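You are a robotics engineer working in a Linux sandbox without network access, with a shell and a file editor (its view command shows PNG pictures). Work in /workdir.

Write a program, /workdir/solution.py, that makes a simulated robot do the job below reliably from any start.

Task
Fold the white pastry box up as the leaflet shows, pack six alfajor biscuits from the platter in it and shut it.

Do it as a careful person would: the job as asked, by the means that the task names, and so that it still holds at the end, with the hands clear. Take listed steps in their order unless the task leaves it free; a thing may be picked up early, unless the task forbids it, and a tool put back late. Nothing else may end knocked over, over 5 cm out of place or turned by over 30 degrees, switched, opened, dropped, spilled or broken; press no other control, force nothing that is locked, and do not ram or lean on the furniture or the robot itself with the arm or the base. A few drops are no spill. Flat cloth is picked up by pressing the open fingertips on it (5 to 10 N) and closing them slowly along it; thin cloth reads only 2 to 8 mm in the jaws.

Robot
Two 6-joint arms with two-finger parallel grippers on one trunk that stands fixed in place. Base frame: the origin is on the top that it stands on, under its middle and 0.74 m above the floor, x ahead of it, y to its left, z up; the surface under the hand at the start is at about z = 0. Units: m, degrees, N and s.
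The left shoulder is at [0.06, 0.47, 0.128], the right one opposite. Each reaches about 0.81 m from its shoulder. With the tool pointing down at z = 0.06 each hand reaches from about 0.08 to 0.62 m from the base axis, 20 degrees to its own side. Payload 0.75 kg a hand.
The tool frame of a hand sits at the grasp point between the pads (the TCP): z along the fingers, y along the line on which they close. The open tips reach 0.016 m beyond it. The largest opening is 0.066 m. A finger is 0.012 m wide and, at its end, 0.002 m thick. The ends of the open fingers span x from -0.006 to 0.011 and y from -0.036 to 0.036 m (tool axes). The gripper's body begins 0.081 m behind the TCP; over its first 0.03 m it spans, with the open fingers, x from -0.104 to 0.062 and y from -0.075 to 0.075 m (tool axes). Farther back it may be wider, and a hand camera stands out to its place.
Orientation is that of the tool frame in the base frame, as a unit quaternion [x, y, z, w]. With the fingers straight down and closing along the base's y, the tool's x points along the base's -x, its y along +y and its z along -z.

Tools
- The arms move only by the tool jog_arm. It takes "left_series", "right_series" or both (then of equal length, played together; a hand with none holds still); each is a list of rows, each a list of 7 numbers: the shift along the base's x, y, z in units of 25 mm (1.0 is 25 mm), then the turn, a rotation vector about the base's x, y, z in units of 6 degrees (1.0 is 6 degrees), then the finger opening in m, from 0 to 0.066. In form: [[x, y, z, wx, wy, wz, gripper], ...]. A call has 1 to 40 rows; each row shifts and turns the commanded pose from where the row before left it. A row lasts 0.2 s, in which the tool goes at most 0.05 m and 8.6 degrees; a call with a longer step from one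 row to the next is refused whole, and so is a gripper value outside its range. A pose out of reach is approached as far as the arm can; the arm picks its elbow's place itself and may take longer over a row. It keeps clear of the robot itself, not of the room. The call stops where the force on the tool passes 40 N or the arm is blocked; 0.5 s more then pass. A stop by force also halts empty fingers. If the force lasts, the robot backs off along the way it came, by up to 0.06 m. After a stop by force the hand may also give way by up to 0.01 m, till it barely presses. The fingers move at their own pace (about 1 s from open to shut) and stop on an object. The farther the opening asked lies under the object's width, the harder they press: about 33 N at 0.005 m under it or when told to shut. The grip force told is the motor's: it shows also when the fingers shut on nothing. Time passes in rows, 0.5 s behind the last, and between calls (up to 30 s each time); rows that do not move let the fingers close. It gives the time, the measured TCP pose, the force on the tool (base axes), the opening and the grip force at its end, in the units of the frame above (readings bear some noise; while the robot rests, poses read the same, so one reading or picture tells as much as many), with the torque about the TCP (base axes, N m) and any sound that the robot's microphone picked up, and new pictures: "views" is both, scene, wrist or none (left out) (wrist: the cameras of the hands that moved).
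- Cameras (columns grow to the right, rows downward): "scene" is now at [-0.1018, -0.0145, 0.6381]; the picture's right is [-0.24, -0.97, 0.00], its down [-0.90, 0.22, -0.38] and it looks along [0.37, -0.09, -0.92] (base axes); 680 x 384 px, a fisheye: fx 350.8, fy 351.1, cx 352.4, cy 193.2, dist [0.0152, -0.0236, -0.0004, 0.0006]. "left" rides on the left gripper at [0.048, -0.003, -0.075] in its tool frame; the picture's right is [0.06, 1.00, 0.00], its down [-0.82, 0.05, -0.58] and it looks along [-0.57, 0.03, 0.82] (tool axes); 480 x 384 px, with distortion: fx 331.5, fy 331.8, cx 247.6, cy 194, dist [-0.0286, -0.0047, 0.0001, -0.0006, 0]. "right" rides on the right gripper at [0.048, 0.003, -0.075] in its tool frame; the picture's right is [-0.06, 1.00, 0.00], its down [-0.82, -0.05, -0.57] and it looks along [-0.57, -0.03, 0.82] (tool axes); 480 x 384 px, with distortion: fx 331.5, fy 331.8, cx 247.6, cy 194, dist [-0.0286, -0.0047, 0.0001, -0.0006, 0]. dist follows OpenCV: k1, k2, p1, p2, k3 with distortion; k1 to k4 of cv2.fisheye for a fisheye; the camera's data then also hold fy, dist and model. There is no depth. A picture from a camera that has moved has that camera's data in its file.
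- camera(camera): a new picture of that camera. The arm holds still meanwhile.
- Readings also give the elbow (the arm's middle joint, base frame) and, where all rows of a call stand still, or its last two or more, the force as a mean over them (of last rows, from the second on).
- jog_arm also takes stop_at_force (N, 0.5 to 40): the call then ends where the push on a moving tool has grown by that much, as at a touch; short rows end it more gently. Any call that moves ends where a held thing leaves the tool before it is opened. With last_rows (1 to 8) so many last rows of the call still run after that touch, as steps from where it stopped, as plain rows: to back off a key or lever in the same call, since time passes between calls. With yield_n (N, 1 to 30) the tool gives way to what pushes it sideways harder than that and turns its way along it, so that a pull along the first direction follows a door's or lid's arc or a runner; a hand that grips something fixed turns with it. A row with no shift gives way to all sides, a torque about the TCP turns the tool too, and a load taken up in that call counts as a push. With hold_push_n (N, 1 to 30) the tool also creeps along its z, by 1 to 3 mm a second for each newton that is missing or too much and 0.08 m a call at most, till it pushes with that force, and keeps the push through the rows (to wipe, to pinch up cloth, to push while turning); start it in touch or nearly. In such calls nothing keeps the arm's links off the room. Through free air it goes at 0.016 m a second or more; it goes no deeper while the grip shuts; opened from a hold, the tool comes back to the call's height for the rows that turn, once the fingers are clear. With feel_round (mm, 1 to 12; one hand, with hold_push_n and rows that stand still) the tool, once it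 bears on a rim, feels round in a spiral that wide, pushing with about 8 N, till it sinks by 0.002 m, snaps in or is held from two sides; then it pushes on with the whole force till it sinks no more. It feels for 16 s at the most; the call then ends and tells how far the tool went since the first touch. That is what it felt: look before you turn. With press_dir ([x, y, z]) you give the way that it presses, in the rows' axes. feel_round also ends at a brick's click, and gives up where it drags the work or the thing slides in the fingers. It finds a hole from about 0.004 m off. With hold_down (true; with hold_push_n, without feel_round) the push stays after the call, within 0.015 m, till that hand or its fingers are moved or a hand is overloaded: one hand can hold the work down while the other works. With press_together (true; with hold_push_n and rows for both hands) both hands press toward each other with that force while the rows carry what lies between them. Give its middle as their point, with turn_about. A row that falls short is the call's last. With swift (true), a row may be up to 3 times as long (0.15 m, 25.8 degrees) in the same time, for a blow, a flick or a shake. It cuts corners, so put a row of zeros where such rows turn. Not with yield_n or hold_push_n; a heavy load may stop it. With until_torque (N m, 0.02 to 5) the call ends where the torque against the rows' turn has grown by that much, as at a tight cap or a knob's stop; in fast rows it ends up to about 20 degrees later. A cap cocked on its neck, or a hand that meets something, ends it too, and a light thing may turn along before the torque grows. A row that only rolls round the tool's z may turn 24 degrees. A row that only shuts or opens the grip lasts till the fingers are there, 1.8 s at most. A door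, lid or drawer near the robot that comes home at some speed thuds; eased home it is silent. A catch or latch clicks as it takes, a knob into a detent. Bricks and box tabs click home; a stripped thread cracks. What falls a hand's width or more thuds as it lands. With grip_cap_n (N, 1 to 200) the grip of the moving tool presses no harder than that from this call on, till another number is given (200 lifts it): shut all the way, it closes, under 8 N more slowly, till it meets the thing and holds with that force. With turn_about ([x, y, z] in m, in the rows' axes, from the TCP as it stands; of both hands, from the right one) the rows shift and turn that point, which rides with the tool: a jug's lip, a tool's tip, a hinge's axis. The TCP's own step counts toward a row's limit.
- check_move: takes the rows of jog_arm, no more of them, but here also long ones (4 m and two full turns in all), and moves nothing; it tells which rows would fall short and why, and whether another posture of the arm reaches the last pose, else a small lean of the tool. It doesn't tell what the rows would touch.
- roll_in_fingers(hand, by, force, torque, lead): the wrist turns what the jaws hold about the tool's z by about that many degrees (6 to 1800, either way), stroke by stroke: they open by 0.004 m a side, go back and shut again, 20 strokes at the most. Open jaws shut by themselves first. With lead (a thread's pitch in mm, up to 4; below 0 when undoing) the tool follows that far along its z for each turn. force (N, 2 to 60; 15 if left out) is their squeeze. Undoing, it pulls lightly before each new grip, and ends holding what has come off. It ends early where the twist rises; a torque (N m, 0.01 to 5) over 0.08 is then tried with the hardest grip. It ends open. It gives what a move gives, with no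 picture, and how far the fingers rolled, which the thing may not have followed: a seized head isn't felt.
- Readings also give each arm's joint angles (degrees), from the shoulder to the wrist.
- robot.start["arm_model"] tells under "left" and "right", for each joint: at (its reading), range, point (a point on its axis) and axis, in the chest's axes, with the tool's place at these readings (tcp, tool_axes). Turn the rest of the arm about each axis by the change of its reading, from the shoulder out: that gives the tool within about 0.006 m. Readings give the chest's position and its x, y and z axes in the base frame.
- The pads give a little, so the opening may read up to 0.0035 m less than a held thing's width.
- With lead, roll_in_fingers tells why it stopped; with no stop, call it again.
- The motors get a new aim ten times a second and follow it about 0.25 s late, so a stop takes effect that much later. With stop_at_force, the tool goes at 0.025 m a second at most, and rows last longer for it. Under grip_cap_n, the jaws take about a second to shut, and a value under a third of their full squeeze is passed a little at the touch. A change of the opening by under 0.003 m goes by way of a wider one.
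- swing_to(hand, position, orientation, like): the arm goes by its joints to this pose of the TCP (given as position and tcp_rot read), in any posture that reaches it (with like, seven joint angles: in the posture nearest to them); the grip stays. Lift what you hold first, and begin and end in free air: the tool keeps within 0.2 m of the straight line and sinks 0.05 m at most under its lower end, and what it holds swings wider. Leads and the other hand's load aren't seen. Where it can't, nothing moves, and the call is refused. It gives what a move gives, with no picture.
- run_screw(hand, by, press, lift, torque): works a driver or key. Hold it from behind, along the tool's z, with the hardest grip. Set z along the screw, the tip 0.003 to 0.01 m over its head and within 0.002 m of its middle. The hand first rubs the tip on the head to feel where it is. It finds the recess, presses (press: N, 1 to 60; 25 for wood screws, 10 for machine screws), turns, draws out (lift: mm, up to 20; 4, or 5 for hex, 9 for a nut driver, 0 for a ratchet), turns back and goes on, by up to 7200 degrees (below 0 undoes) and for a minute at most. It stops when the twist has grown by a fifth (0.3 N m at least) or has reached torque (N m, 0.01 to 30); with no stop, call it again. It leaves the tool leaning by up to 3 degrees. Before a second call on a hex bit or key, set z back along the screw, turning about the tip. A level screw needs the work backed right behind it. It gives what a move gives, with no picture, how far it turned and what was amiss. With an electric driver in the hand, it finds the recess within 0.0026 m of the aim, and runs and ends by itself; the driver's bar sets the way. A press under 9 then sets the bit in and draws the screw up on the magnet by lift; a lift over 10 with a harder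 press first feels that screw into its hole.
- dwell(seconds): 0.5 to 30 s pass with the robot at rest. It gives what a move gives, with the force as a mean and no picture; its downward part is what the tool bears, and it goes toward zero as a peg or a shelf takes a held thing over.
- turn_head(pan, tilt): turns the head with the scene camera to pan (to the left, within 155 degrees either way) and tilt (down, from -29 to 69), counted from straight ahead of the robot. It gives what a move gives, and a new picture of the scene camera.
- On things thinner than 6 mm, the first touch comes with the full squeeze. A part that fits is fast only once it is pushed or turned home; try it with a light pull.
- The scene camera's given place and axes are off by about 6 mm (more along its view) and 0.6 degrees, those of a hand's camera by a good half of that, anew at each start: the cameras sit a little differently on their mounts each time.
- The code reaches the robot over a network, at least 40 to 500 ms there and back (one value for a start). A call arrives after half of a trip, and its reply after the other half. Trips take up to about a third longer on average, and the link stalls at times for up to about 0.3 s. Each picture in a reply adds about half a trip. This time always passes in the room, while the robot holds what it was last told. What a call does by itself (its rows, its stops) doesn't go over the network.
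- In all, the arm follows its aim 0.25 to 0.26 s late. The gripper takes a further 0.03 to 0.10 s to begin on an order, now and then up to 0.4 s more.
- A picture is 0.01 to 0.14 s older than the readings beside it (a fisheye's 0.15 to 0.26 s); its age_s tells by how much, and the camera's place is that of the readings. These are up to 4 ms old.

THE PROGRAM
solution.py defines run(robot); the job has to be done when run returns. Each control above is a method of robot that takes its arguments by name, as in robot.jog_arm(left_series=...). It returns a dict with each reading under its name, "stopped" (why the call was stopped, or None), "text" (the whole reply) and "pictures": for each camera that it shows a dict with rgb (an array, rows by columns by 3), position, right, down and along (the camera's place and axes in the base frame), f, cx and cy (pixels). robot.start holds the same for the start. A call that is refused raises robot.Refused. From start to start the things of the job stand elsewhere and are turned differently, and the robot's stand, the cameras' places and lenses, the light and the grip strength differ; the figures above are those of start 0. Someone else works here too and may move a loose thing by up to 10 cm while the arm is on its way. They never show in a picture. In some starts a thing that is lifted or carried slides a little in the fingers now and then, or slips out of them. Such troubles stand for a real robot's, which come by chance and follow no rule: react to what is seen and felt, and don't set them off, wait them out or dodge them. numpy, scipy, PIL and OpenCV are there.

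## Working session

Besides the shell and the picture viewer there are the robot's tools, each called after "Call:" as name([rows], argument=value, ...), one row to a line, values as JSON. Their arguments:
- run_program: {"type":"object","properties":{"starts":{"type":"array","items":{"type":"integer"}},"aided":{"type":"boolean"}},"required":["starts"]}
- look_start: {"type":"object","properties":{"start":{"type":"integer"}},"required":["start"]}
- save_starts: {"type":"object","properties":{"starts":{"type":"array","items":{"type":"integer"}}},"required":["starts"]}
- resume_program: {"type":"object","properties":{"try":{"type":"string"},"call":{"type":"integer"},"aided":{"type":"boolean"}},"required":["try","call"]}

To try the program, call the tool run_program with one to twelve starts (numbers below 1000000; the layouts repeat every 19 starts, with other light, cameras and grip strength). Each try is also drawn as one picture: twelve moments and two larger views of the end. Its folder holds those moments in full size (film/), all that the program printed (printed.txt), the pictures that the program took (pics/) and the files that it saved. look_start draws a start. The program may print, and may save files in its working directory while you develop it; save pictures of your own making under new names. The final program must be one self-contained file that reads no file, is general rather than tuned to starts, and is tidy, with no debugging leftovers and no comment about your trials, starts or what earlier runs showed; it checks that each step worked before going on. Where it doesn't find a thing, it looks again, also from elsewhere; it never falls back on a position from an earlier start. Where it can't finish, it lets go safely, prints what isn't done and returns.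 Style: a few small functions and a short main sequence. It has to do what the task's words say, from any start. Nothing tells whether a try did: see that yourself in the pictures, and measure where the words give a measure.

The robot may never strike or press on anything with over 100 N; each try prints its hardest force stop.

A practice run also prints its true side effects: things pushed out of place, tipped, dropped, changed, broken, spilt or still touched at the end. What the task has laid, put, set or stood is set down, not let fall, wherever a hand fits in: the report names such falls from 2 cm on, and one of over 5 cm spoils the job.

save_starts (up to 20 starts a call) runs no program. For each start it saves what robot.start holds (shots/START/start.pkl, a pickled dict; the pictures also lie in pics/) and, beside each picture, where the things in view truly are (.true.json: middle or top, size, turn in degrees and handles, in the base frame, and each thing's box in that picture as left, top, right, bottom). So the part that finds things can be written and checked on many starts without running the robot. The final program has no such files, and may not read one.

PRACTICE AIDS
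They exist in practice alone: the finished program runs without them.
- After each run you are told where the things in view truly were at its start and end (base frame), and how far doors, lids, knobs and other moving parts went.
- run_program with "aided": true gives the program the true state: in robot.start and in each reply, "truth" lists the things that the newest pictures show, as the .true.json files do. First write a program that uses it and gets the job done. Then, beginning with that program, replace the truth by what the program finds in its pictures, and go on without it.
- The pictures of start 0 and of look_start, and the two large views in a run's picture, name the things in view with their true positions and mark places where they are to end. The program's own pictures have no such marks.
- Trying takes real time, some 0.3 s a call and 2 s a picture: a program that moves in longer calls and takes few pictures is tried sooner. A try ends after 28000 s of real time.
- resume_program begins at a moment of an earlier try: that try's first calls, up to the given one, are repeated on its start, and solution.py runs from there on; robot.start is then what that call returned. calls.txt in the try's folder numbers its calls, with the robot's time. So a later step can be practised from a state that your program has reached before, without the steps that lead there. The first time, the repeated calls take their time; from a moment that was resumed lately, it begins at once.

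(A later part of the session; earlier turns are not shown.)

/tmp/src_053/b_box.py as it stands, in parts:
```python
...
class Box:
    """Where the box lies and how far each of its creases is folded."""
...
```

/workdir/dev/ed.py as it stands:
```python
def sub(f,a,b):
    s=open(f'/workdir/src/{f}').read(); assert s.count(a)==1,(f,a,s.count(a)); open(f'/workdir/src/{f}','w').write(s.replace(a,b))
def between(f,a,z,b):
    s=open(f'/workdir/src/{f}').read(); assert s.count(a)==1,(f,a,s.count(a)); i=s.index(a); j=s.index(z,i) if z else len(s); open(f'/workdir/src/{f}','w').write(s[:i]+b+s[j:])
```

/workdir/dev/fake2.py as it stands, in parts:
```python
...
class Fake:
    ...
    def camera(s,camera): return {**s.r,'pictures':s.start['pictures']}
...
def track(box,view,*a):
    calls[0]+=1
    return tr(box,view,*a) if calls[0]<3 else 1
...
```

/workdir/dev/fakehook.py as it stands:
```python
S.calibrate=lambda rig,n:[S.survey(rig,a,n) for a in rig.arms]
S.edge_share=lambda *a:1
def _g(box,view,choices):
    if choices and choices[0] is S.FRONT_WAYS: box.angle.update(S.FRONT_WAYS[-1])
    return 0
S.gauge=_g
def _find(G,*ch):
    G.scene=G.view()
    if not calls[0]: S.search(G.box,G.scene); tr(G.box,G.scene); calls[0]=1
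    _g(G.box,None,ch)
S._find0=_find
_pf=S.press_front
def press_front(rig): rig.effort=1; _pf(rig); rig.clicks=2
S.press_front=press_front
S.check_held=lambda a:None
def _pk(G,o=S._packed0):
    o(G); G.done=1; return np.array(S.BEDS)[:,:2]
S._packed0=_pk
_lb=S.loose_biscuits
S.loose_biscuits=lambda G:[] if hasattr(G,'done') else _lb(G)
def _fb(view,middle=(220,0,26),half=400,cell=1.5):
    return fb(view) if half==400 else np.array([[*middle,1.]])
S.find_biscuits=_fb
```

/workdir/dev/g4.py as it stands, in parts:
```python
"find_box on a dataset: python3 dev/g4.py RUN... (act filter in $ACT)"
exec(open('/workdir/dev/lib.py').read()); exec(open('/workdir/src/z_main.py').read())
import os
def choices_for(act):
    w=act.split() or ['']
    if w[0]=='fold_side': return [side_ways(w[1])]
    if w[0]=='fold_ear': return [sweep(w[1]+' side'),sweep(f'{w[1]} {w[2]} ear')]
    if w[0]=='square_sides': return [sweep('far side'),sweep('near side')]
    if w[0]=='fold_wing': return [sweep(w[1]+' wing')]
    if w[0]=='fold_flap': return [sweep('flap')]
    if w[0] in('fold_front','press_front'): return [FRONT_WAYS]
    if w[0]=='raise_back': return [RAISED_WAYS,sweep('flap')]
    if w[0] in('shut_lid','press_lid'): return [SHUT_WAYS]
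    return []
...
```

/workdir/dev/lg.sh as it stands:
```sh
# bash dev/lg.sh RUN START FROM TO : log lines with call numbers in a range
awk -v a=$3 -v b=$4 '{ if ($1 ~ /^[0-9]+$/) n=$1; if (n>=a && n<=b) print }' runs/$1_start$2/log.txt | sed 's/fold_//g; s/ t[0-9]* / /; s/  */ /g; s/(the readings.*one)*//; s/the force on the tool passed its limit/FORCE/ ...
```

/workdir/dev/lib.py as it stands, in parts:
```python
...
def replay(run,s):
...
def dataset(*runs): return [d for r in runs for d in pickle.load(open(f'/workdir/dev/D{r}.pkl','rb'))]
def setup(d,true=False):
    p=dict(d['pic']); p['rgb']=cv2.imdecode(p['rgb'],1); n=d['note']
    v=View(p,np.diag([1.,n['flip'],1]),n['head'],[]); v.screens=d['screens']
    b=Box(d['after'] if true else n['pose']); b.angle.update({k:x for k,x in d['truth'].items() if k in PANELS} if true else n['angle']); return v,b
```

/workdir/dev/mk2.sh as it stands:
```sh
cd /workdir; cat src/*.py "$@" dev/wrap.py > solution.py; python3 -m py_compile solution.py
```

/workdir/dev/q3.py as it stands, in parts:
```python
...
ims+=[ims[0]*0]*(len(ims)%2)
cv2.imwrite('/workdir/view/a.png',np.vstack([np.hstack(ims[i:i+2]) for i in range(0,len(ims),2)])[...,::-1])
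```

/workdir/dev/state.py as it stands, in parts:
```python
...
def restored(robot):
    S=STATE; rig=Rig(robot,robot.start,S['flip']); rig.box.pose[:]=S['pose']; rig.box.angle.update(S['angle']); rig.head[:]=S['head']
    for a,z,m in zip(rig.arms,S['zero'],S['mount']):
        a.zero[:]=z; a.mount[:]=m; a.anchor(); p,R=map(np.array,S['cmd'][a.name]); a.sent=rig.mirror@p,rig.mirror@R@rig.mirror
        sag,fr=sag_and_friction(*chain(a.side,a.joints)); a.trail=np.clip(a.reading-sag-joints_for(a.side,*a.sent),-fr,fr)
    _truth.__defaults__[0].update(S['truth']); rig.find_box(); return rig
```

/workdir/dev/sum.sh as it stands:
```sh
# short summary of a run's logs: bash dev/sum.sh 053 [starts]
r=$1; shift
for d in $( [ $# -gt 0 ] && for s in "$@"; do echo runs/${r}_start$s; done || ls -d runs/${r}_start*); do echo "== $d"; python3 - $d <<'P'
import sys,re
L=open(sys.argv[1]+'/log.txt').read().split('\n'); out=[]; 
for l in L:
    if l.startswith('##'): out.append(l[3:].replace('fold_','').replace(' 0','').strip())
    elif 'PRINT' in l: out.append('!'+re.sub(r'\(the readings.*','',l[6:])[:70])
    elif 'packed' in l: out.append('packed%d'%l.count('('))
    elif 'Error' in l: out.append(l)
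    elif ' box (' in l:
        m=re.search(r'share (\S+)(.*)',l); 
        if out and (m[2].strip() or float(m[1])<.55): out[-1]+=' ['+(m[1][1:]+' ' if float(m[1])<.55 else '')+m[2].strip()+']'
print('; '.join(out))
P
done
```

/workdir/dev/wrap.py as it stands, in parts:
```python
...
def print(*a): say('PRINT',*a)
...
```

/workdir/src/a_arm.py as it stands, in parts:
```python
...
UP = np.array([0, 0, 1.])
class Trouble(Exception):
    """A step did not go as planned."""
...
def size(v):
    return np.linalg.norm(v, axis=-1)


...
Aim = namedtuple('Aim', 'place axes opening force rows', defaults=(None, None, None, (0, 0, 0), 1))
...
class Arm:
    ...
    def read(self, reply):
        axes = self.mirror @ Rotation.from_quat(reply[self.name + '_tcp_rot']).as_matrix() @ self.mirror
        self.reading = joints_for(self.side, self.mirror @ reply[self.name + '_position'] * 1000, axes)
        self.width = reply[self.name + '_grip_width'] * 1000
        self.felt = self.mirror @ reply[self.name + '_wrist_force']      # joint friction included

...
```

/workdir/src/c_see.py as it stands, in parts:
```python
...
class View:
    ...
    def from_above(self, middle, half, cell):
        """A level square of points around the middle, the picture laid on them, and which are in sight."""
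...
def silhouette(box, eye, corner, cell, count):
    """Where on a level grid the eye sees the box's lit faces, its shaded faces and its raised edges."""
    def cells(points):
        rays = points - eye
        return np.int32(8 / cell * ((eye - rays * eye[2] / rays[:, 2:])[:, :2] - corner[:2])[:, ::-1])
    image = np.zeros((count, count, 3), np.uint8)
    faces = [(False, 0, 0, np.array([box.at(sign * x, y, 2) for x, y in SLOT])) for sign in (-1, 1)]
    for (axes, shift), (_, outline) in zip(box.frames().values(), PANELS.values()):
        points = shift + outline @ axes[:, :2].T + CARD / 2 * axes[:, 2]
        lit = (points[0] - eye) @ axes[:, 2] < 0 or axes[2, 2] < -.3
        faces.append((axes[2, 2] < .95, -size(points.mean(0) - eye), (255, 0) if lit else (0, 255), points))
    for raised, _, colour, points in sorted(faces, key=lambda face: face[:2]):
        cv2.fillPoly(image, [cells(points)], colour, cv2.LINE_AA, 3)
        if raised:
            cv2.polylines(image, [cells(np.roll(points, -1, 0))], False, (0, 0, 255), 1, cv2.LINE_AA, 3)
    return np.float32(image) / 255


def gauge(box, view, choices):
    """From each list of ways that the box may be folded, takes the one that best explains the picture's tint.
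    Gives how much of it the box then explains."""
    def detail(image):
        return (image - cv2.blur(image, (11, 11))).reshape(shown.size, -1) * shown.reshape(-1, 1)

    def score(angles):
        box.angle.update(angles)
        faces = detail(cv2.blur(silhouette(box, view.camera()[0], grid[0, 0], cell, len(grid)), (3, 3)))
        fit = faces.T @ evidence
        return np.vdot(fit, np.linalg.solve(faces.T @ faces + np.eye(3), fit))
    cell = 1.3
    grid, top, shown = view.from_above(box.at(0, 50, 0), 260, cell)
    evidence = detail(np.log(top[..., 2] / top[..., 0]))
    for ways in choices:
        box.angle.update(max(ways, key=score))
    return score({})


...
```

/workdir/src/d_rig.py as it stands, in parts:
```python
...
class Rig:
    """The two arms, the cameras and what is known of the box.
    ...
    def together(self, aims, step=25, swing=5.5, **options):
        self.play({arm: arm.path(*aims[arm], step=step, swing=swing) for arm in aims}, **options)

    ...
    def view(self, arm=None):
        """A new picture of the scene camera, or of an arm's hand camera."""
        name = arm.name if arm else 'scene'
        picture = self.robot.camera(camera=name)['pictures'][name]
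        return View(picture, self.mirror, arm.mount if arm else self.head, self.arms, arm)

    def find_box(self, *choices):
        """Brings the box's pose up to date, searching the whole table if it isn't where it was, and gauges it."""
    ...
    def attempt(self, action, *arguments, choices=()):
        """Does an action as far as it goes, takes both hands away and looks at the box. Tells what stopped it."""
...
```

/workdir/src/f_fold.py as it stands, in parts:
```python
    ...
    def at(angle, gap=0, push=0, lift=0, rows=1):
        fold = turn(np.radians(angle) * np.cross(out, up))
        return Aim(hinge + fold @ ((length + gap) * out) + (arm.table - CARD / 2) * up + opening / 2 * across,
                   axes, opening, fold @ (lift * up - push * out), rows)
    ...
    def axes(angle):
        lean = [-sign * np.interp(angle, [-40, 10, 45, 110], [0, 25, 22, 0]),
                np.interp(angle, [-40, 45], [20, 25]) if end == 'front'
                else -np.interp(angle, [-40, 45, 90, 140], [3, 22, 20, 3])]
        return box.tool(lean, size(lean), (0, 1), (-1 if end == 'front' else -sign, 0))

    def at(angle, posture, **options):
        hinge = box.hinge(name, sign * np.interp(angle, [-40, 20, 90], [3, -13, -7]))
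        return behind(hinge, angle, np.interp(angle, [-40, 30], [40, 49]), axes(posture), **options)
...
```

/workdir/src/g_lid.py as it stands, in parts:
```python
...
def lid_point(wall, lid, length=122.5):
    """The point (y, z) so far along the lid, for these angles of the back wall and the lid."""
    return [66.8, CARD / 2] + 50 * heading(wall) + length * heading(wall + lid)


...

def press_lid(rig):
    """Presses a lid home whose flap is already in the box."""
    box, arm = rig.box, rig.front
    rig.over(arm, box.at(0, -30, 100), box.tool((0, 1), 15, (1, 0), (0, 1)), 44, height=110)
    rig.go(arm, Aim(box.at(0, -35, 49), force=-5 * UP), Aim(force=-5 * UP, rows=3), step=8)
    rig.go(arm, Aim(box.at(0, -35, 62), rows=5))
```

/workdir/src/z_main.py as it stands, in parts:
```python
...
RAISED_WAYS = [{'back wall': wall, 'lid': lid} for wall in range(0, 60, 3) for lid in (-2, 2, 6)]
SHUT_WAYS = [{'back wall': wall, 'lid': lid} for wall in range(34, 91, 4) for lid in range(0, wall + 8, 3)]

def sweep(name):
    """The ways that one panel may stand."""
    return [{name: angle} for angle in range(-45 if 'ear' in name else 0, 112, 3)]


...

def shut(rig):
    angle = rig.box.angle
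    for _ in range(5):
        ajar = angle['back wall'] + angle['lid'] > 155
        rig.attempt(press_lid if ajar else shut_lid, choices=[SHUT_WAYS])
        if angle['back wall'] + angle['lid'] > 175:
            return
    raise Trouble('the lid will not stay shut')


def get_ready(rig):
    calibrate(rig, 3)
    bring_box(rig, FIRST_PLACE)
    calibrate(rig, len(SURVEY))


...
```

```bash
cd /workdir; bash dev/sum.sh 054; cat runs/054_start4/log.txt | sed 's/shut_lid//g; s/ t[0-9]* / /; s/  */ /g; s/e([^)]*) //g; s/(the readings.*one)*//' | cut -c1-150 | tail -42
```

```text
== runs/054_start4
packed3; packed5; fill_beds; packed3; packed6; shut_lid [BW 86/87 L 90/90]
5 fill_beds>locate>over F(210 147 46) f(0 -2 4) g66 | 
7 fill_beds>pick F(209 148 14) f(0 -2 4) g59 | 
8 fill_beds>pick F(209 148 14) f(2 -2 4) g41 | 
9 eds>lay_in>set_down>over F(179 -39 35) f(1 -2 4) g40 | b(185 -38 38)
10 ill_beds>lay_in>set_down F(179 -39 13) f(0 -2 3) g40 | b(185 -39 16)
11 ill_beds>lay_in>set_down F(187 -26 66) f(-1 0 -5) g46 | b(185 -39 12)
12 lift F(187 -26 72) f(0 -1 -5) g46 K(279 -371 148) f(-1 0 0) g40 | 
13 park F(280 280 150) f(6 -5 1) g40 K(280 -370 150) f(6 2 4) g40 | 
14 box (229 -6 187) moved (-0.1 0.0 -0.1) err (-6.1 2.5 0.9) share 0.62
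15 cked>packed>look_at>over F(191 13 134) f(-4 9 -3) g66 | 
 packed (-51 26) (54 28) (-51 -20) (-1 -13) (54 -23) (-1 27)
17 F(191 13 134) f(-3 5 -1) g66 | 
18 park F(280 280 150) f(6 -7 2) g40 | 
19 box (229 -5 187) moved (0.2 0.0 0.0) err (-5.9 2.6 0.9) share 0.62
## 0
20 shut>>over F(222 54 65) f(0 1 1) g44 | 
21 shut> F(222 54 57) f(0 -1 18) g44 | 
22 shut>>over K(260 -259 110) f(1 -1 5) g66 | 
23 shut> K(250 -176 43) f(-2 -4 -3) g66 | BW=38
24 shut> K(246 -143 71) f(0 -2 -7) g66 | FW=90 BW=56 L=11
25 shut> K(242 -114 82) f(-5 -6 1) g66 | BW=71 L=14
26 shut> K(239 -88 86) f(-4 -8 0) g66 | FBE=89 T=1 NBE=89 BW=85 L=16
27 shut> K(237 -71 83) f(-3 -9 2) g66 | FBE=90 NBE=90 BW=90 L=25
28 shut> K(236 -60 78) f(-5 -9 2) g66 | L=38
29 shut> K(235 -53 71) f(-3 -9 2) g66 | L=51
30 shut> K(234 -49 64) f(-2 -12 6) g66 | L=58
31 shut> F(222 57 103) f(-3 8 2) g44 | FW=89 FBE=91 T=0 NBE=91 L=57 F=79 B(235 -5 187) b(290 -22 12) b(284 24 12) b(178 14 12) b(239 -30 12) b(185 -36
32 shut> F(223 48 97) f(-2 9 1) g44 K(234 -49 64) f(-2 -5 2) g66 | F=90
33 shut> F(222 55 107) f(2 -9 -2) g44 K(234 -49 64) f(-2 -5 3) g66 | F=79
34 shut> F(222 49 101) f(-1 8 2) g44 K(234 -49 64) f(0 -5 3) g66 | FBE=90 NBE=90 F=86
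35 shut> F(223 44 93) f(-2 9 3) g44 K(234 -48 63) f(-4 -9 2) g66 | BW=89 L=62 F=103
36 shut> F(223 47 81) f(-1 1 4) g44 K(234 -46 60) f(-4 -11 2) g66 | BW=90 L=66 F=112 b(233 11 12)
37 shut> F(222 49 69) f(0 2 3) g44 K(234 -45 58) f(-4 -12 2) g66 | L=72 F=118
38 shut> F(222 51 62) f(-1 0 4) g44 K(234 -44 56) f(-3 -10 2) g66 | L=76 F=117
39 shut> F(219 75 74) f(4 -8 -4) g44 | L=77 F=98
40 shut> K(234 -43 53) f(-4 -10 1) g66 | L=85 F=94
41 shut> K(234 -42 50) f(-4 -11 3) g66 | L=90 F=90
42 shut> K(233 -41 47) f(-4 -13 7) g66 | L=93 F=88
43 shut> K(233 -41 47) f(3 4 -2) g66 | L=92
44 shut>lift F(219 75 74) f(2 -4 -4) g44 K(233 -41 72) f(0 0 -7) g66 | FBE=89 NBE=89 BW=87 L=90 F=89
45 shut>park F(280 280 150) f(1 0 -6) g40 K(280 -370 150) f(8 4 2) g40 | FS=90
46 box (228 -2 186) moved (-1.0 3.6 -0.6) err (-6.1 1.2 -0.4) share 0.55 BW 86/87 L 90/90
```

```bash
cd /workdir; cat > dev/y2.py <<'E'

def run(robot):
    rig=restored(robot); rig.box.angle.update({'back wall':37,'lid':8,'flap':78}); rig.find_box(RAISED_WAYS,sweep('flap'))
    rig.box.angle['flap']=78
    shut(rig)
    for _ in range(2): rig.attempt(press_lid, choices=[SHUT_WAYS])
E
python3 - <<'E'
exec(open('dev/ed.py').read())
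between('g_lid.py','''    for lid, *stage in ((55, flap''','''        rig.together({front: [press_flap''','''    for lid, *stage in ((55, flap, 32, 0), (55, max(flap, 68), 31, 2), (55, 85, 30, 3), (58, 97, 28, 3), (64, 99, 27, 3),
                        (70, 99, 26, 3), (74, 97, 25, 3)):
''')
E
bash dev/mk2.sh dev/state.py dev/y2.py
```

```text
(no output)
```

Call:
resume_program(try="053_start4", call=469, aided=true)

```text
start 4: the program ran to its end; ended at 1210 s after 41 calls; force stops 0; side effects: none; picture: runs/055_start4/film.png
truly, at the start (base frame, m): white pastry box middle [0.165, -0.12, 0.002], turned 79.0 degrees; alfajor biscuit middle [0.172, 0.21, 0.017], turned 141.0 degrees; white pastry box inside top [0.163, -0.119, 0.003], turned 79.0 degrees; alfajor biscuit middle [0.246, 0.198, 0.017], turned 41.0 degrees; alfajor biscuit middle [0.097, 0.221, 0.017], turned -119.0 degrees; alfajor biscuit middle [0.234, 0.125, 0.017], turned -9.0 degrees; alfajor biscuit middle [0.086, 0.148, 0.017], turned -169.0 degrees; alfajor biscuit middle [0.16, 0.136, 0.017], turned 91.0 degrees; white pastry box left front ear middle [0.234, -0.249, 0.002], turned to -0.0 degrees (shut 90.0, open 0.0); platter middle [0.166, 0.173, 0.006], turned 81.0 degrees; white pastry box inner wall middle [0.31, -0.148, 0.002], turned to -0.0 degrees (shut 90.0, open 0.0); white pastry box wall top middle [0.283, -0.142, 0.002], turned to -0.0 degrees (shut 90.0, open 0.0); white pastry box left side middle [0.143, -0.232, 0.002], turned to -0.0 degrees (shut 90.0, open 0.0); white pastry box front wall middle [0.255, -0.137, 0.002], turned to -0.0 degrees (shut 90.0, open 0.0)
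truly, at the end (base frame, m): white pastry box middle [0.235, -0.003, 0.002], turned -173.0 degrees; alfajor biscuit middle [0.29, -0.02, 0.012], turned -5.0 degrees; alfajor biscuit middle [0.284, 0.026, 0.012], turned 48.0 degrees; alfajor biscuit middle [0.237, -0.028, 0.012], turned 177.0 degrees; alfajor biscuit middle [0.234, 0.013, 0.012], turned -85.0 degrees; alfajor biscuit middle [0.217, 0.15, 0.017], turned 88.0 degrees; platter middle [0.166, 0.173, 0.006], turned 81.0 degrees; white pastry box wall top middle [0.228, 0.06, 0.052], turned to 84.8 degrees (shut 90.0, open 0.0); white pastry box front wall middle [0.227, 0.064, 0.027], turned to 89.4 degrees (shut 90.0, open 0.0); white pastry box inner wall middle [0.228, 0.057, 0.028], turned to 94.3 degrees (shut 90.0, open 0.0); white pastry box left side middle [0.323, 0.008, 0.027], turned to 89.8 degrees (shut 90.0, open 0.0); white pastry box left lid wing middle [0.319, 0.003, 0.031], turned to 90.8 degrees (shut 90.0, open 0.0); white pastry box lid middle [0.236, -0.01, 0.049], turned to 94.4 degrees (shut 90.0, open 0.0); white pastry box back wall middle [0.243, -0.07, 0.027], turned to 87.6 degrees (shut 90.0, open 0.0); white pastry box left back ear middle [0.303, -0.059, 0.027], turned to 89.4 degrees (shut 90.0, open 0.0); white pastry box right back ear middle [0.182, -0.073, 0.027], turned to 89.4 degrees (shut 90.0, open 0.0)
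truly, parts that move: white pastry box left front ear turns from 90 (shut) to 0 (open) degrees: -0 at the start, -0 to -0 on the way, -0 at the end; white pastry box inner wall turns from 90 (shut) to 0 (open) degrees: -0 at the start, -0 to 94.5 on the way, 94.3 at the end; white pastry box wall top turns from 90 (shut) to 0 (open) degrees: -0 at the start, -0 to 84.8 on the way, 84.8 at the end; white pastry box left side turns from 90 (shut) to 0 (open) degrees: -0 at the start, -0 to 89.8 on the way, 89.8 at the end; white pastry box front wall turns from 90 (shut) to 0 (open) degrees: -0 at the start, -0 to 89.7 on the way, 89.4 at the end; white pastry box lid flap turns from 90 (shut) to 0 (open) degrees: 78.3 at the start, 78.3 to 108.4 on the way, 85.3 at the end; white pastry box lid turns from 90 (shut) to 0 (open) degrees: 9.5 at the start, 9.5 to 95.5 on the way, 94.4 at the end; white pastry box left lid wing turns from 90 (shut) to 0 (open) degrees: 90.9 at the start, 90.8 to 90.9 on the way, 90.8 at the end
```

```bash
cd /workdir; cat runs/055_start4/log.txt | sed 's/shut_lid//g; s/ t[0-9]* / /; s/  */ /g; s/e([^)]*) //g; s/(the readings.*one)*//; s/ b([^)]*)//g' | cut -c1-130 | tail -33
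```

```text
11 shut> K(236 -60 78) f(-5 -11 1) g66 | L=38
12 shut> K(235 -53 71) f(-4 -9 2) g66 | FW=89 L=50
13 shut> K(235 -49 64) f(-4 -11 4) g66 | L=56
14 shut> F(221 60 109) f(-3 6 1) g45 | T=0 B(235 -5 186)
15 shut> F(222 53 102) f(-2 8 2) g45 K(235 -49 64) f(-2 -7 3) g66 | F=81
16 shut> F(222 52 103) f(-2 8 2) g45 K(235 -49 64) f(-2 -6 3) g66 | F=83
17 shut> F(222 49 101) f(-2 8 1) g45 K(235 -49 64) f(-2 -6 3) g66 | F=90
18 shut> F(223 46 92) f(-2 7 2) g45 K(234 -48 63) f(-3 -8 4) g66 | L=58 F=102
19 shut> F(222 48 80) f(-1 0 2) g45 K(234 -46 60) f(-5 -10 2) g66 | L=64 F=108
20 shut> F(222 50 68) f(-1 0 2) g44 K(234 -45 58) f(-4 -10 0) g66 | L=70
21 shut> F(222 52 61) f(0 0 3) g45 K(234 -44 56) f(-4 -10 2) g66 | L=73
22 shut> F(219 77 73) f(3 -7 -3) g45 | L=74 F=99
23 shut> K(234 -43 53) f(-2 -8 2) g66 | L=82 F=96
24 shut> K(234 -42 50) f(-4 -10 2) g66 | L=88 F=92
25 shut> K(234 -41 47) f(-4 -13 5) g66 | L=93 F=88
26 shut> K(234 -41 47) f(1 -1 -3) g66 | BW=89 L=91 F=89
27 shut>lift F(219 77 73) f(3 -6 -3) g45 K(234 -41 72) f(0 -1 -6) g66 | FBE=89 NBE=89 BW=87 L=90
28 shut>park F(280 280 150) f(1 2 -6) g40 K(280 -370 150) f(4 4 -2) g40 | FS=90
29 box (228 -1 187) moved (-0.8 5.0 -0.4) err (-6.3 0.6 0.3) share 0.52 BW 86/87 L 90/90
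## press_lid 0
30 press_lid>over F(225 29 100) f(0 -1 4) g44 | NS=90
31 press_lid F(224 34 49) f(-1 -1 15) g44 | BW=88 L=96 F=84
32 press_lid F(224 34 62) f(1 -4 -4) g44 | L=93 F=86
33 lift F(224 34 72) f(0 1 -6) g44 K(280 -370 150) f(6 2 2) g40 | 
34 park F(280 280 150) f(6 -6 0) g39 K(280 -370 150) f(6 1 2) g40 | 
35 box (229 -1 187) moved (0.5 0.1 0.0) err (-5.8 1.0 0.2) share 0.46 BW 86/88 L 81/93
## press_lid 0
36 press_lid>over F(225 29 100) f(1 -2 5) g44 | 
37 press_lid F(225 34 49) f(-1 4 12) g44 | L=96 F=84
38 press_lid F(225 34 62) f(-1 1 -6) g44 | L=94 F=85
39 lift F(225 34 72) f(0 -1 -6) g44 K(280 -370 150) f(5 2 1) g40 | 
40 park F(280 280 150) f(6 -6 -0) g40 K(280 -370 150) f(2 0 -2) g40 | 
41 box (229 -1 186) moved (0.3 -0.7 -0.3) err (-5.8 1.4 -0.4) share 0.48 BW 86/88 L 81/94
```

```bash
cd /workdir; cat > /tmp/t5.py <<'E'
exec(open('/workdir/dev/lib.py').read()); exec(open('/workdir/src/z_main.py').read())
ims=[]
for i,rig,v,n in replay(55,4):
    if i in (41,):
        rig.head[:]=n['head']; b=Box(n['pose']); b.angle.update(n['angle'])
        grid,top,sh=v.from_above(b.at(0,50,0),260,1.3); e=np.log(top[...,2]/top[...,0]); e=e-cv2.blur(e,(11,11))
        c=lambda im:cv2.resize(im[110:310,130:330],None,fx=2,fy=2)
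        ims=[c(np.clip(top,0,255).astype(np.uint8)),c(np.dstack([np.clip(128+e*700,0,255).astype(np.uint8)]*3))]
        for w,l in ((86,81),(88,94)):
            b.angle.update({'back wall':w,'lid':l}); s=track(b,v); print(w,l,b.pose,s,gauge(b,v,()))
            ims.append(c((silhouette(b,v.camera()[0],grid[0,0],1.3,len(grid))*255).astype(np.uint8)))
cv2.imwrite('/workdir/view/a.png',np.hstack(ims)[...,::-1])
E
python3 /tmp/t5.py
```

```text
86 81 [229.09  -1.23 186.47] 0.4792746113989637 21.57113601428055
88 94 [228.82  -1.04 186.44] 0.41689373297002724 17.71602353449702
```

View /workdir/view/a.png

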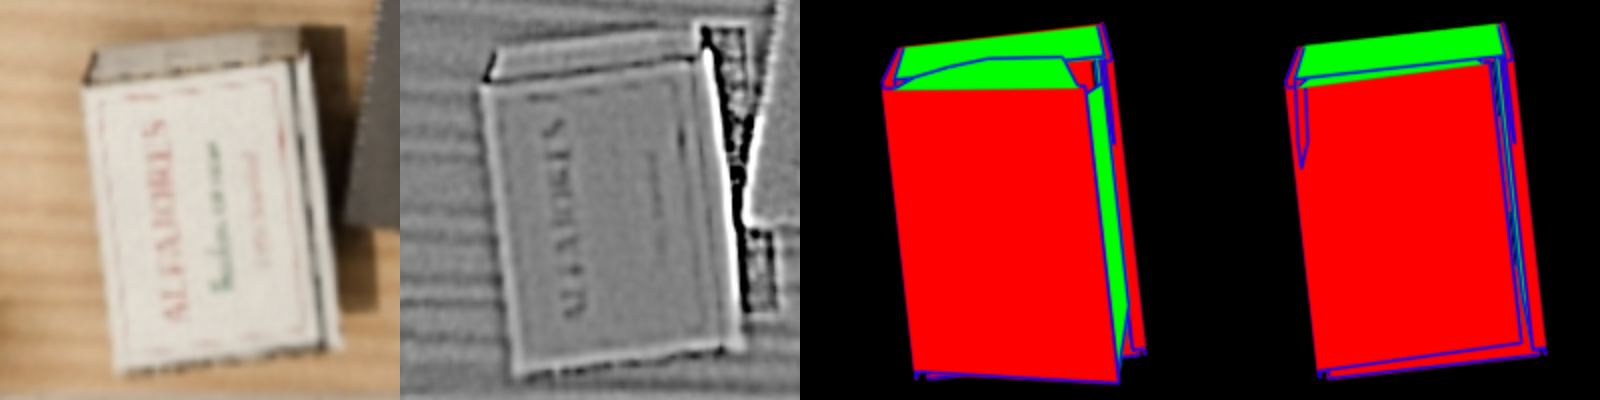

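```bash
cd /workdir; python3 dev/ds.py 54 55; python3 - <<'E'
exec(open('dev/ed.py').read())
sub('c_see.py','''        faces.append((axes[2, 2] < .95, -size(points.mean(0) - eye), (255, 0) if lit else (0, 255), points))''','''        order = 2 * points[:, 2].mean() - size(points.mean(0) - eye)
        faces.append((axes[2, 2] < .95, order, (255, 0) if lit else (0, 255), points))''')
sub('c_see.py','''    evidence = detail(np.log(top[..., 2] / top[..., 0]))
''','''    evidence = np.tanh(detail(np.log(top[..., 2] / top[..., 0])) / SAT)
''')
E
cat > dev/g5.py <<'E'
exec(open('/workdir/dev/g4.py').read().split('class R')[0])
SAT=float(os.environ['SAT']); E={}; bad=[]
for d in dataset(*map(int,sys.argv[1:])):
    ch=choices_for(d['act'])
    if not ch or (d['s']==13 and d['i']>230 and d['run']==53): continue
    v,b=setup(d); track(b,v)
    for _ in range(2): gauge(b,v,ch); sh=track(b,v,(4,3,2,2))
    a=d['act'].split()[0]; T=d['truth']
    if a in('shut_lid','press_lid','raise_back'):
        e=b.angle['back wall']+b.angle['lid']-T.get('back wall',0)-T.get('lid',0); E.setdefault(a,[]).append(round(e)); continue
    for n in {n for w in ch for n in w[0]}:
        if 'ear' in n and 'side' in a: continue
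        e=b.angle[n]-T.get(n,0); E.setdefault('rest',[]).append(e)
        if abs(e)>7: bad.append(f"{d['s']}:{d['i']} {n} {b.angle[n]:.0f}/{T.get(n,0):.0f}")
r=np.abs(E.pop('rest')); print(SAT,'median %.2f mean %.2f'%(np.median(r),np.minimum(r,10).mean()),E,bad)
E
export OMP_NUM_THREADS=1; (SAT=10 python3 dev/g5.py 53 54 55 & SAT=.08 python3 dev/g5.py 53 54 55; wait)
```

```text
54 3
55 3
0.08 median 1.90 mean 2.57 {'raise_back': [2, 1, 1, 40, 40, -1, -2, 1, 6, -4, 0], 'shut_lid': [0, -4, -4, -4, 7, 3, -2, 9], 'press_lid': [-11, -12]} ['12:185 near side 66/75', '13:192 wall top 80/70', '13:192 inner wall 99/109', '13:199 wall top 80/70', '13:199 inner wall 99/108', '13:206 wall top 80/70', '13:206 inner wall 99/108', '13:213 wall top 80/70', '13:213 inner wall 99/108', '14:142 near side 66/75', '16:165 far side 12/85', '16:165 far front ear 27/-15', '18:233 far wing 99/92', '4:191 far side 81/73', '8:146 near side 66/75']
10.0 median 1.80 mean 2.53 {'raise_back': [2, 1, 1, 40, 40, -1, -2, -4, 6, 5, -1], 'shut_lid': [0, -4, -4, -4, 7, 3, -2, -75], 'press_lid': [-14, -12]} ['12:185 near side 66/75', '13:192 inner wall 99/109', '13:192 wall top 80/70', '13:199 inner wall 99/108', '13:199 wall top 80/70', '13:206 inner wall 99/108', '13:206 wall top 80/70', '13:213 inner wall 99/108', '13:213 wall top 80/70', '14:142 near side 66/75', '16:165 far side 12/85', '16:165 far front ear 27/-15', '18:233 far wing 99/92', '4:191 far side 81/73', '8:146 near side 66/75']
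```

```bash
cd /workdir; python3 - <<'E'
exec(open('dev/ed.py').read())
sub('c_see.py',' / SAT)',' / .1)')
sub('g_lid.py','''def press_lid(rig):''','''def lid_angle(box, view):
    """Of a lid that is nearly shut: the angle that best puts its far rim where the picture turns from card to wood."""
    def contrast(lid):
        rim = np.array([box.at(-87, *lid_point(88, lid, length)) for length in range(50, 121, 5)])
        return view.contrast(rim, -2 * box.axes[:, 0])
    return max(range(60, 97, 2), key=contrast)


def press_lid(rig):''')
E
cat > /tmp/t6.py <<'E'
exec(open('/workdir/dev/g4.py').read().split('class R')[0])
class R: 
    arms=()
    def park(s): s.n+=1
for d in dataset(53,54,55):
    if d['act'].split()[:1] in (['shut_lid'],['press_lid']):
        v,b=setup(d); r=R(); r.n=0; r.box=b; r.view=lambda:v; Rig.find_box(r,SHUT_WAYS); T=d['truth']
        print(d['s'],d['i'],r.n,b.angle['back wall'],b.angle['lid'],'edge',lid_angle(b,v),'true',round(T['back wall']),round(T['lid']),np.array([v.contrast(np.array([b.at(-87, *lid_point(88, lid, length)) for length in range(50, 121, 5)]),-2*b.axes[:,0]) for lid in range(68,100,4)]))
E
python3 /tmp/t6.py
```

```text
12 370 0 34 6 edge 92 true 39 1 [-0.13 -0.55 -0.05  0.6   0.13  0.63  2.76  0.87]
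12 397 0 86 93 edge 94 true 90 93 [-0.34 -0.36  0.4   0.49 -0.52 -0.01  3.2   2.38]
14 344 0 86 93 edge 94 true 90 93 [-2.73 -3.27  0.51  1.58 -0.8  -0.57  6.1   4.59]
16 463 0 86 93 edge 92 true 90 93 [ 0.48 -0.45 -0.08  0.89 -0.57 -0.31  5.22  3.91]
4 502 0 90 75 edge 80 true 82 76 [-0.59 -0.79  0.77  2.31  0.5   0.33  0.22  0.02]
8 359 1 90 96 edge 94 true 90 93 [-0.83 -0.2   0.97  0.25 -1.23 -1.24  4.09  5.1 ]
4 46 0 86 90 edge 92 true 87 90 [-1.18 -1.89 -1.31  0.66  0.5   0.51  4.21  1.44]
4 29 0 86 90 edge 92 true 87 90 [-1.12 -1.84 -1.43  0.71  0.66  1.75  3.43  0.88]
4 35 0 86 84 edge 94 true 88 93 [-1.04 -1.96 -1.51  0.66  0.58 -1.16  2.21  4.62]
4 41 0 86 84 edge 94 true 88 94 [-1.01 -1.85 -1.69  0.44  0.62 -0.73  1.91  4.26]
```

```bash
cd /workdir; python3 - <<'E'
exec(open('dev/ed.py').read())
between('z_main.py','def shut(rig)','def get_ready','''def shut(rig):
    box, pressed = rig.box, False
    for _ in range(7):
        nearly = box.angle['back wall'] + box.angle['lid'] > 150
        if nearly and pressed and lid_angle(box, rig.scene) >= 88:
            return
        rig.attempt(press_lid if nearly else shut_lid, choices=[SHUT_WAYS])
        pressed = nearly
    raise Trouble('the lid will not stay shut')


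''')
sub('g_lid.py','Aim(box.at(0, -35, 49), force=-5 * UP), Aim(force=-5 * UP, rows=3)','Aim(box.at(0, -35, 50), force=-4 * UP), Aim(force=-4 * UP, rows=3)')
sub('z_main.py','''def sweep(name):
    """The ways that one panel may stand."""
    return [{name: angle} for angle in range(-45 if 'ear' in name else 0, 112, 3)]''','''def sweep(name):
    """The ways that one panel may stand."""
    lowest = -45 if 'ear' in name else 57 if 'side' in name else 0
    return [{name: angle} for angle in range(lowest, 112, 3)]''')
E
sed -i "s/elif 'packed' in l: out/elif l.startswith('   packed'): out/" dev/sum.sh; cat >> dev/fakehook.py <<'E'
S.lid_angle=lambda *a:93
E
bash dev/mk2.sh; OMP_NUM_THREADS=1 python3 dev/fake2.py 5 | head -3
```

```text
== start 5 time 805 calls 374
PRINT The box is folded, packed with six biscuits and shut.
   survey: K base 27@13
```

Call:
run_program(starts=[0,1,2,5,6,7,9,10,11,13,15,17], aided=true)

```text
start 0: the program ran to its end; ended at 904 s after 388 calls; force stops 0; side effects: none; picture: runs/056_start0/film.png
truly, at the start (base frame, m): white pastry box middle [0.152, -0.103, 0.002], turned 86.0 degrees; alfajor biscuit middle [0.182, 0.134, 0.017], turned 107.0 degrees; white pastry box inside top [0.15, -0.102, 0.003], turned 86.0 degrees; alfajor biscuit middle [0.098, 0.199, 0.017], turned -103.0 degrees; alfajor biscuit middle [0.107, 0.125, 0.017], turned -153.0 degrees; alfajor biscuit middle [0.247, 0.217, 0.017], turned 57.0 degrees; alfajor biscuit middle [0.256, 0.143, 0.017], turned 7.0 degrees; alfajor biscuit middle [0.173, 0.208, 0.017], turned 157.0 degrees; white pastry box right front ear middle [0.252, 0.004, 0.002], turned to -0.0 degrees (shut 90.0, open 0.0); white pastry box wall top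 middle [0.271, -0.112, 0.002], turned to -0.0 degrees (shut 90.0, open 0.0); white pastry box inner wall middle [0.299, -0.114, 0.002], turned to -0.0 degrees (shut 90.0, open 0.0); white pastry box front wall middle [0.243, -0.109, 0.002], turned to -0.0 degrees (shut 90.0, open 0.0); white pastry box right side middle [0.16, 0.011, 0.002], turned to -0.0 degrees (shut 90.0, open 0.0); platter middle [0.177, 0.171, 0.006], turned 97.0 degrees; white pastry box left front ear middle [0.235, -0.223, 0.002], turned to -0.0 degrees (shut 90.0, open 0.0); white pastry box right back ear middle [0.069, 0.018, 0.002], turned to 0.0 degrees (shut 90.0, open 0.0)
truly, at the end (base frame, m): white pastry box middle [0.238, -0.003, 0.002], turned -174.0 degrees; alfajor biscuit middle [0.292, -0.021, 0.012], turned 112.0 degrees; white pastry box inside top [0.239, -0.005, 0.003], turned -174.0 degrees; alfajor biscuit middle [0.19, -0.029, 0.012], turned 10.0 degrees; alfajor biscuit middle [0.288, 0.032, 0.012], turned -146.0 degrees; alfajor biscuit middle [0.182, 0.016, 0.012], turned 163.0 degrees; alfajor biscuit middle [0.244, -0.032, 0.012], turned 92.0 degrees; alfajor biscuit middle [0.239, 0.018, 0.012], turned -72.0 degrees; platter middle [0.177, 0.171, 0.006], turned 97.0 degrees; white pastry box wall top middle [0.232, 0.06, 0.052], turned to 89.3 degrees (shut 90.0, open 0.0); white pastry box front wall middle [0.232, 0.063, 0.027], turned to 89.4 degrees (shut 90.0, open 0.0); white pastry box inner wall middle [0.233, 0.056, 0.027], turned to 89.9 degrees (shut 90.0, open 0.0); white pastry box right front ear middle [0.173, 0.054, 0.027], turned to 89.6 degrees (shut 90.0, open 0.0); white pastry box left side middle [0.327, 0.006, 0.027], turned to 89.8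 degrees (shut 90.0, open 0.0); white pastry box lid middle [0.239, -0.01, 0.048], turned to 95.4 degrees (shut 90.0, open 0.0); white pastry box back wall middle [0.245, -0.07, 0.027], turned to 87.7 degrees (shut 90.0, open 0.0)
truly, parts that move: white pastry box right front ear turns from 90 (shut) to 0 (open) degrees: -0 at the start, -42.1 to 170.7 on the way, 89.6 at the end; white pastry box wall top turns from 90 (shut) to 0 (open) degrees: -0 at the start, -0.2 to 97.4 on the way, 89.3 at the end; white pastry box inner wall turns from 90 (shut) to 0 (open) degrees: -0 at the start, -0 to 106.6 on the way, 89.9 at the end; white pastry box front wall turns from 90 (shut) to 0 (open) degrees: -0 at the start, -0 to 91.3 on the way, 89.4 at the end; white pastry box right side turns from 90 (shut) to 0 (open) degrees: -0 at the start, -0 to 151.2 on the way, 89.2 at the end; white pastry box left front ear turns from 90 (shut) to 0 (open) degrees: -0 at the start, -52.8 to 165.2 on the way, 83.8 at the end; white pastry box right back ear turns from 90 (shut) to 0 (open) degrees: 0 at the start, -42 to 172 on the way, 89.3 at the end; white pastry box left side turns from 90 (shut) to 0 (open) degrees: -0 at the start, -0.1 to 154.1 on the way, 89.8 at the end

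start 1: the program ran to its end; ended at 824 s after 318 calls; force stops 0; side effects: none; picture: runs/056_start1/film.png
truly, at the start (base frame, m): white pastry box middle [0.249, -0.073, 0.002], turned -173.0 degrees; alfajor biscuit middle [0.264, 0.237, 0.017], turned 57.0 degrees; white pastry box inside top [0.249, -0.074, 0.003], turned -173.0 degrees; alfajor biscuit middle [0.124, 0.145, 0.017], turned -153.0 degrees; alfajor biscuit middle [0.273, 0.164, 0.017], turned 7.0 degrees; alfajor biscuit middle [0.115, 0.219, 0.017], turned -103.0 degrees; alfajor biscuit middle [0.199, 0.154, 0.017], turned 107.0 degrees; alfajor biscuit middle [0.189, 0.228, 0.017], turned 157.0 degrees; white pastry box lid flap middle [0.28, -0.331, 0.002], turned to 0.0 degrees (shut 90.0, open 0.0); white pastry box left lid wing middle [0.373, -0.24, 0.002], turned to 0.0 degrees (shut 90.0, open 0.0); white pastry box lid middle [0.27, -0.25, 0.002], turned to -0.0 degrees (shut 90.0, open 0.0); platter middle [0.194, 0.191, 0.006], turned 97.0 degrees; white pastry box right lid wing middle [0.168, -0.265, 0.002], turned to 0.0 degrees (shut 90.0, open 0.0); white pastry box left back ear middle [0.373, -0.149, 0.002], turned to 0.0 degrees (shut 90.0, open 0.0); white pastry box back wall middle [0.26, -0.164, 0.002], turned to -0.0 degrees (shut 90.0, open 0.0); white pastry box inner wall middle [0.231, 0.074, 0.002], turned to -0.0 degrees (shut 90.0, open 0.0)
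truly, at the end (base frame, m): white pastry box middle [0.243, -0.067, 0.002], turned 177.0 degrees; alfajor biscuit middle [0.264, 0.237, 0.017], turned 57.0 degrees; white pastry box inside top [0.243, -0.068, 0.003], turned 177.0 degrees; alfajor biscuit middle [0.124, 0.145, 0.017], turned -153.0 degrees; alfajor biscuit middle [0.273, 0.164, 0.017], turned 7.0 degrees; alfajor biscuit middle [0.115, 0.219, 0.017], turned -103.0 degrees; alfajor biscuit middle [0.199, 0.154, 0.017], turned 107.0 degrees; alfajor biscuit middle [0.189, 0.228, 0.017], turned 157.0 degrees; white pastry box lid flap middle [0.231, -0.327, 0.002], turned to 0.2 degrees (shut 90.0, open 0.0); platter middle [0.194, 0.191, 0.006], turned 97.0 degrees; white pastry box left lid wing middle [0.338, -0.253, 0.002], turned to 1.4 degrees (shut 90.0, open 0.0); white pastry box lid middle [0.235, -0.245, 0.002], turned to -0.0 degrees (shut 90.0, open 0.0); white pastry box right lid wing middle [0.132, -0.243, 0.002], turned to 0.5 degrees (shut 90.0, open 0.0); white pastry box back wall middle [0.239, -0.158, 0.002], turned to -0.0 degrees (shut 90.0, open 0.0); white pastry box left back ear middle [0.304, -0.134, 0.029], turned to 87.7 degrees (shut 90.0, open 0.0); white pastry box wall top middle [0.248, 0.039, 0.037], turned to 44.0 degrees (shut 90.0, open 0.0)
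truly, parts that move: white pastry box lid flap turns from 90 (shut) to 0 (open) degrees: 0 at the start, 0 to 0.3 on the way, 0.2 at the end; white pastry box left lid wing turns from 90 (shut) to 0 (open) degrees: 0 at the start, 0 to 1.4 on the way, 1.4 at the end; white pastry box lid turns from 90 (shut) to 0 (open) degrees: -0 at the start, -0.1 to 4.1 on the way, -0 at the end; white pastry box right lid wing turns from 90 (shut) to 0 (open) degrees: 0 at the start, 0 to 0.5 on the way, 0.5 at the end; white pastry box left back ear turns from 90 (shut) to 0 (open) degrees: 0 at the start, -59.4 to 171.7 on the way, 87.7 at the end; white pastry box back wall turns from 90 (shut) to 0 (open) degrees: -0 at the start, -0.1 to 4.9 on the way, -0 at the end; white pastry box inner wall turns from 90 (shut) to 0 (open) degrees: -0 at the start, -0 to 84.4 on the way, 35.2 at the end; white pastry box wall top turns from 90 (shut) to 0 (open) degrees: -0 at the start, -0.3 to 98.5 on the way, 44 at the end

start 2: the program ran to its end; ended at 15 s after 8 calls; force stops 0; side effects: none; picture: runs/056_start2/film.png
truly, at the start (base frame, m): white pastry box middle [0.185, -0.05, 0.002], turned 99.0 degrees; alfajor biscuit middle [0.154, 0.219, 0.017], turned -105.0 degrees; white pastry box inside top [0.184, -0.05, 0.003], turned 99.0 degrees; alfajor biscuit middle [0.304, 0.231, 0.017], turned 55.0 degrees; alfajor biscuit middle [0.16, 0.145, 0.017], turned -155.0 degrees; alfajor biscuit middle [0.235, 0.151, 0.017], turned 105.0 degrees; alfajor biscuit middle [0.31, 0.157, 0.017], turned 5.0 degrees; alfajor biscuit middle [0.229, 0.225, 0.017], turned 155.0 degrees; platter middle [0.232, 0.188, 0.006], turned 95.0 degrees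; white pastry box left front ear middle [0.295, -0.147, 0.002], turned to -0.0 degrees (shut 90.0, open 0.0); white pastry box left side middle [0.204, -0.162, 0.002], turned to -0.0 degrees (shut 90.0, open 0.0); white pastry box right front ear middle [0.258, 0.078, 0.002], turned to -0.0 degrees (shut 90.0, open 0.0); white pastry box right side middle [0.167, 0.063, 0.002], turned to -0.0 degrees (shut 90.0, open 0.0)
truly, at the end (base frame, m): white pastry box middle [0.185, -0.05, 0.002], turned 99.0 degrees; alfajor biscuit middle [0.154, 0.219, 0.017], turned -105.0 degrees; white pastry box inside top [0.184, -0.05, 0.003], turned 99.0 degrees; alfajor biscuit middle [0.304, 0.231, 0.017], turned 55.0 degrees; alfajor biscuit middle [0.16, 0.145, 0.017], turned -155.0 degrees; alfajor biscuit middle [0.235, 0.151, 0.017], turned 105.0 degrees; alfajor biscuit middle [0.31, 0.157, 0.017], turned 5.0 degrees; alfajor biscuit middle [0.229, 0.225, 0.017], turned 155.0 degrees; platter middle [0.232, 0.188, 0.006], turned 95.0 degrees; white pastry box right front ear middle [0.258, 0.078, 0.002], turned to -0.0 degrees (shut 90.0, open 0.0); white pastry box left side middle [0.204, -0.162, 0.002], turned to -0.0 degrees (shut 90.0, open 0.0); white pastry box left front ear middle [0.295, -0.147, 0.002], turned to -0.0 degrees (shut 90.0, open 0.0); white pastry box right side middle [0.167, 0.063, 0.002], turned to -0.0 degrees (shut 90.0, open 0.0); white pastry box left back ear middle [0.114, -0.177, 0.002], turned to 0.0 degrees (shut 90.0, open 0.0); white pastry box inner wall middle [0.331, -0.026, 0.002], turned to -0.0 degrees (shut 90.0, open 0.0); white pastry box wall top middle [0.304, -0.03, 0.002], turned to -0.0 degrees (shut 90.0, open 0.0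)
truly, parts that move: white pastry box left front ear turns from 90 (shut) to 0 (open) degrees: -0 at the start, -0 to -0 on the way, -0 at the end; white pastry box left side turns from 90 (shut) to 0 (open) degrees: -0 at the start, -0 to -0 on the way, -0 at the end; white pastry box right front ear turns from 90 (shut) to 0 (open) degrees: -0 at the start, -0 to -0 on the way, -0 at the end; white pastry box right side turns from 90 (shut) to 0 (open) degrees: -0 at the start, -0 to -0 on the way, -0 at the end; white pastry box left back ear turns from 90 (shut) to 0 (open) degrees: 0 at the start, 0 to 0 on the way, 0 at the end; white pastry box inner wall turns from 90 (shut) to 0 (open) degrees: -0 at the start, -0 to -0 on the way, -0 at the end; white pastry box right back ear turns from 90 (shut) to 0 (open) degrees: 0 at the start, 0 to 0 on the way, 0 at the end; white pastry box wall top turns from 90 (shut) to 0 (open) degrees: -0 at the start, -0 to -0 on the way, -0 at the end

start 5: the program ran to its end; ended at 1128 s after 470 calls; force stops 4, the hardest at 49 N; side effects: none; picture: runs/056_start5/film.png
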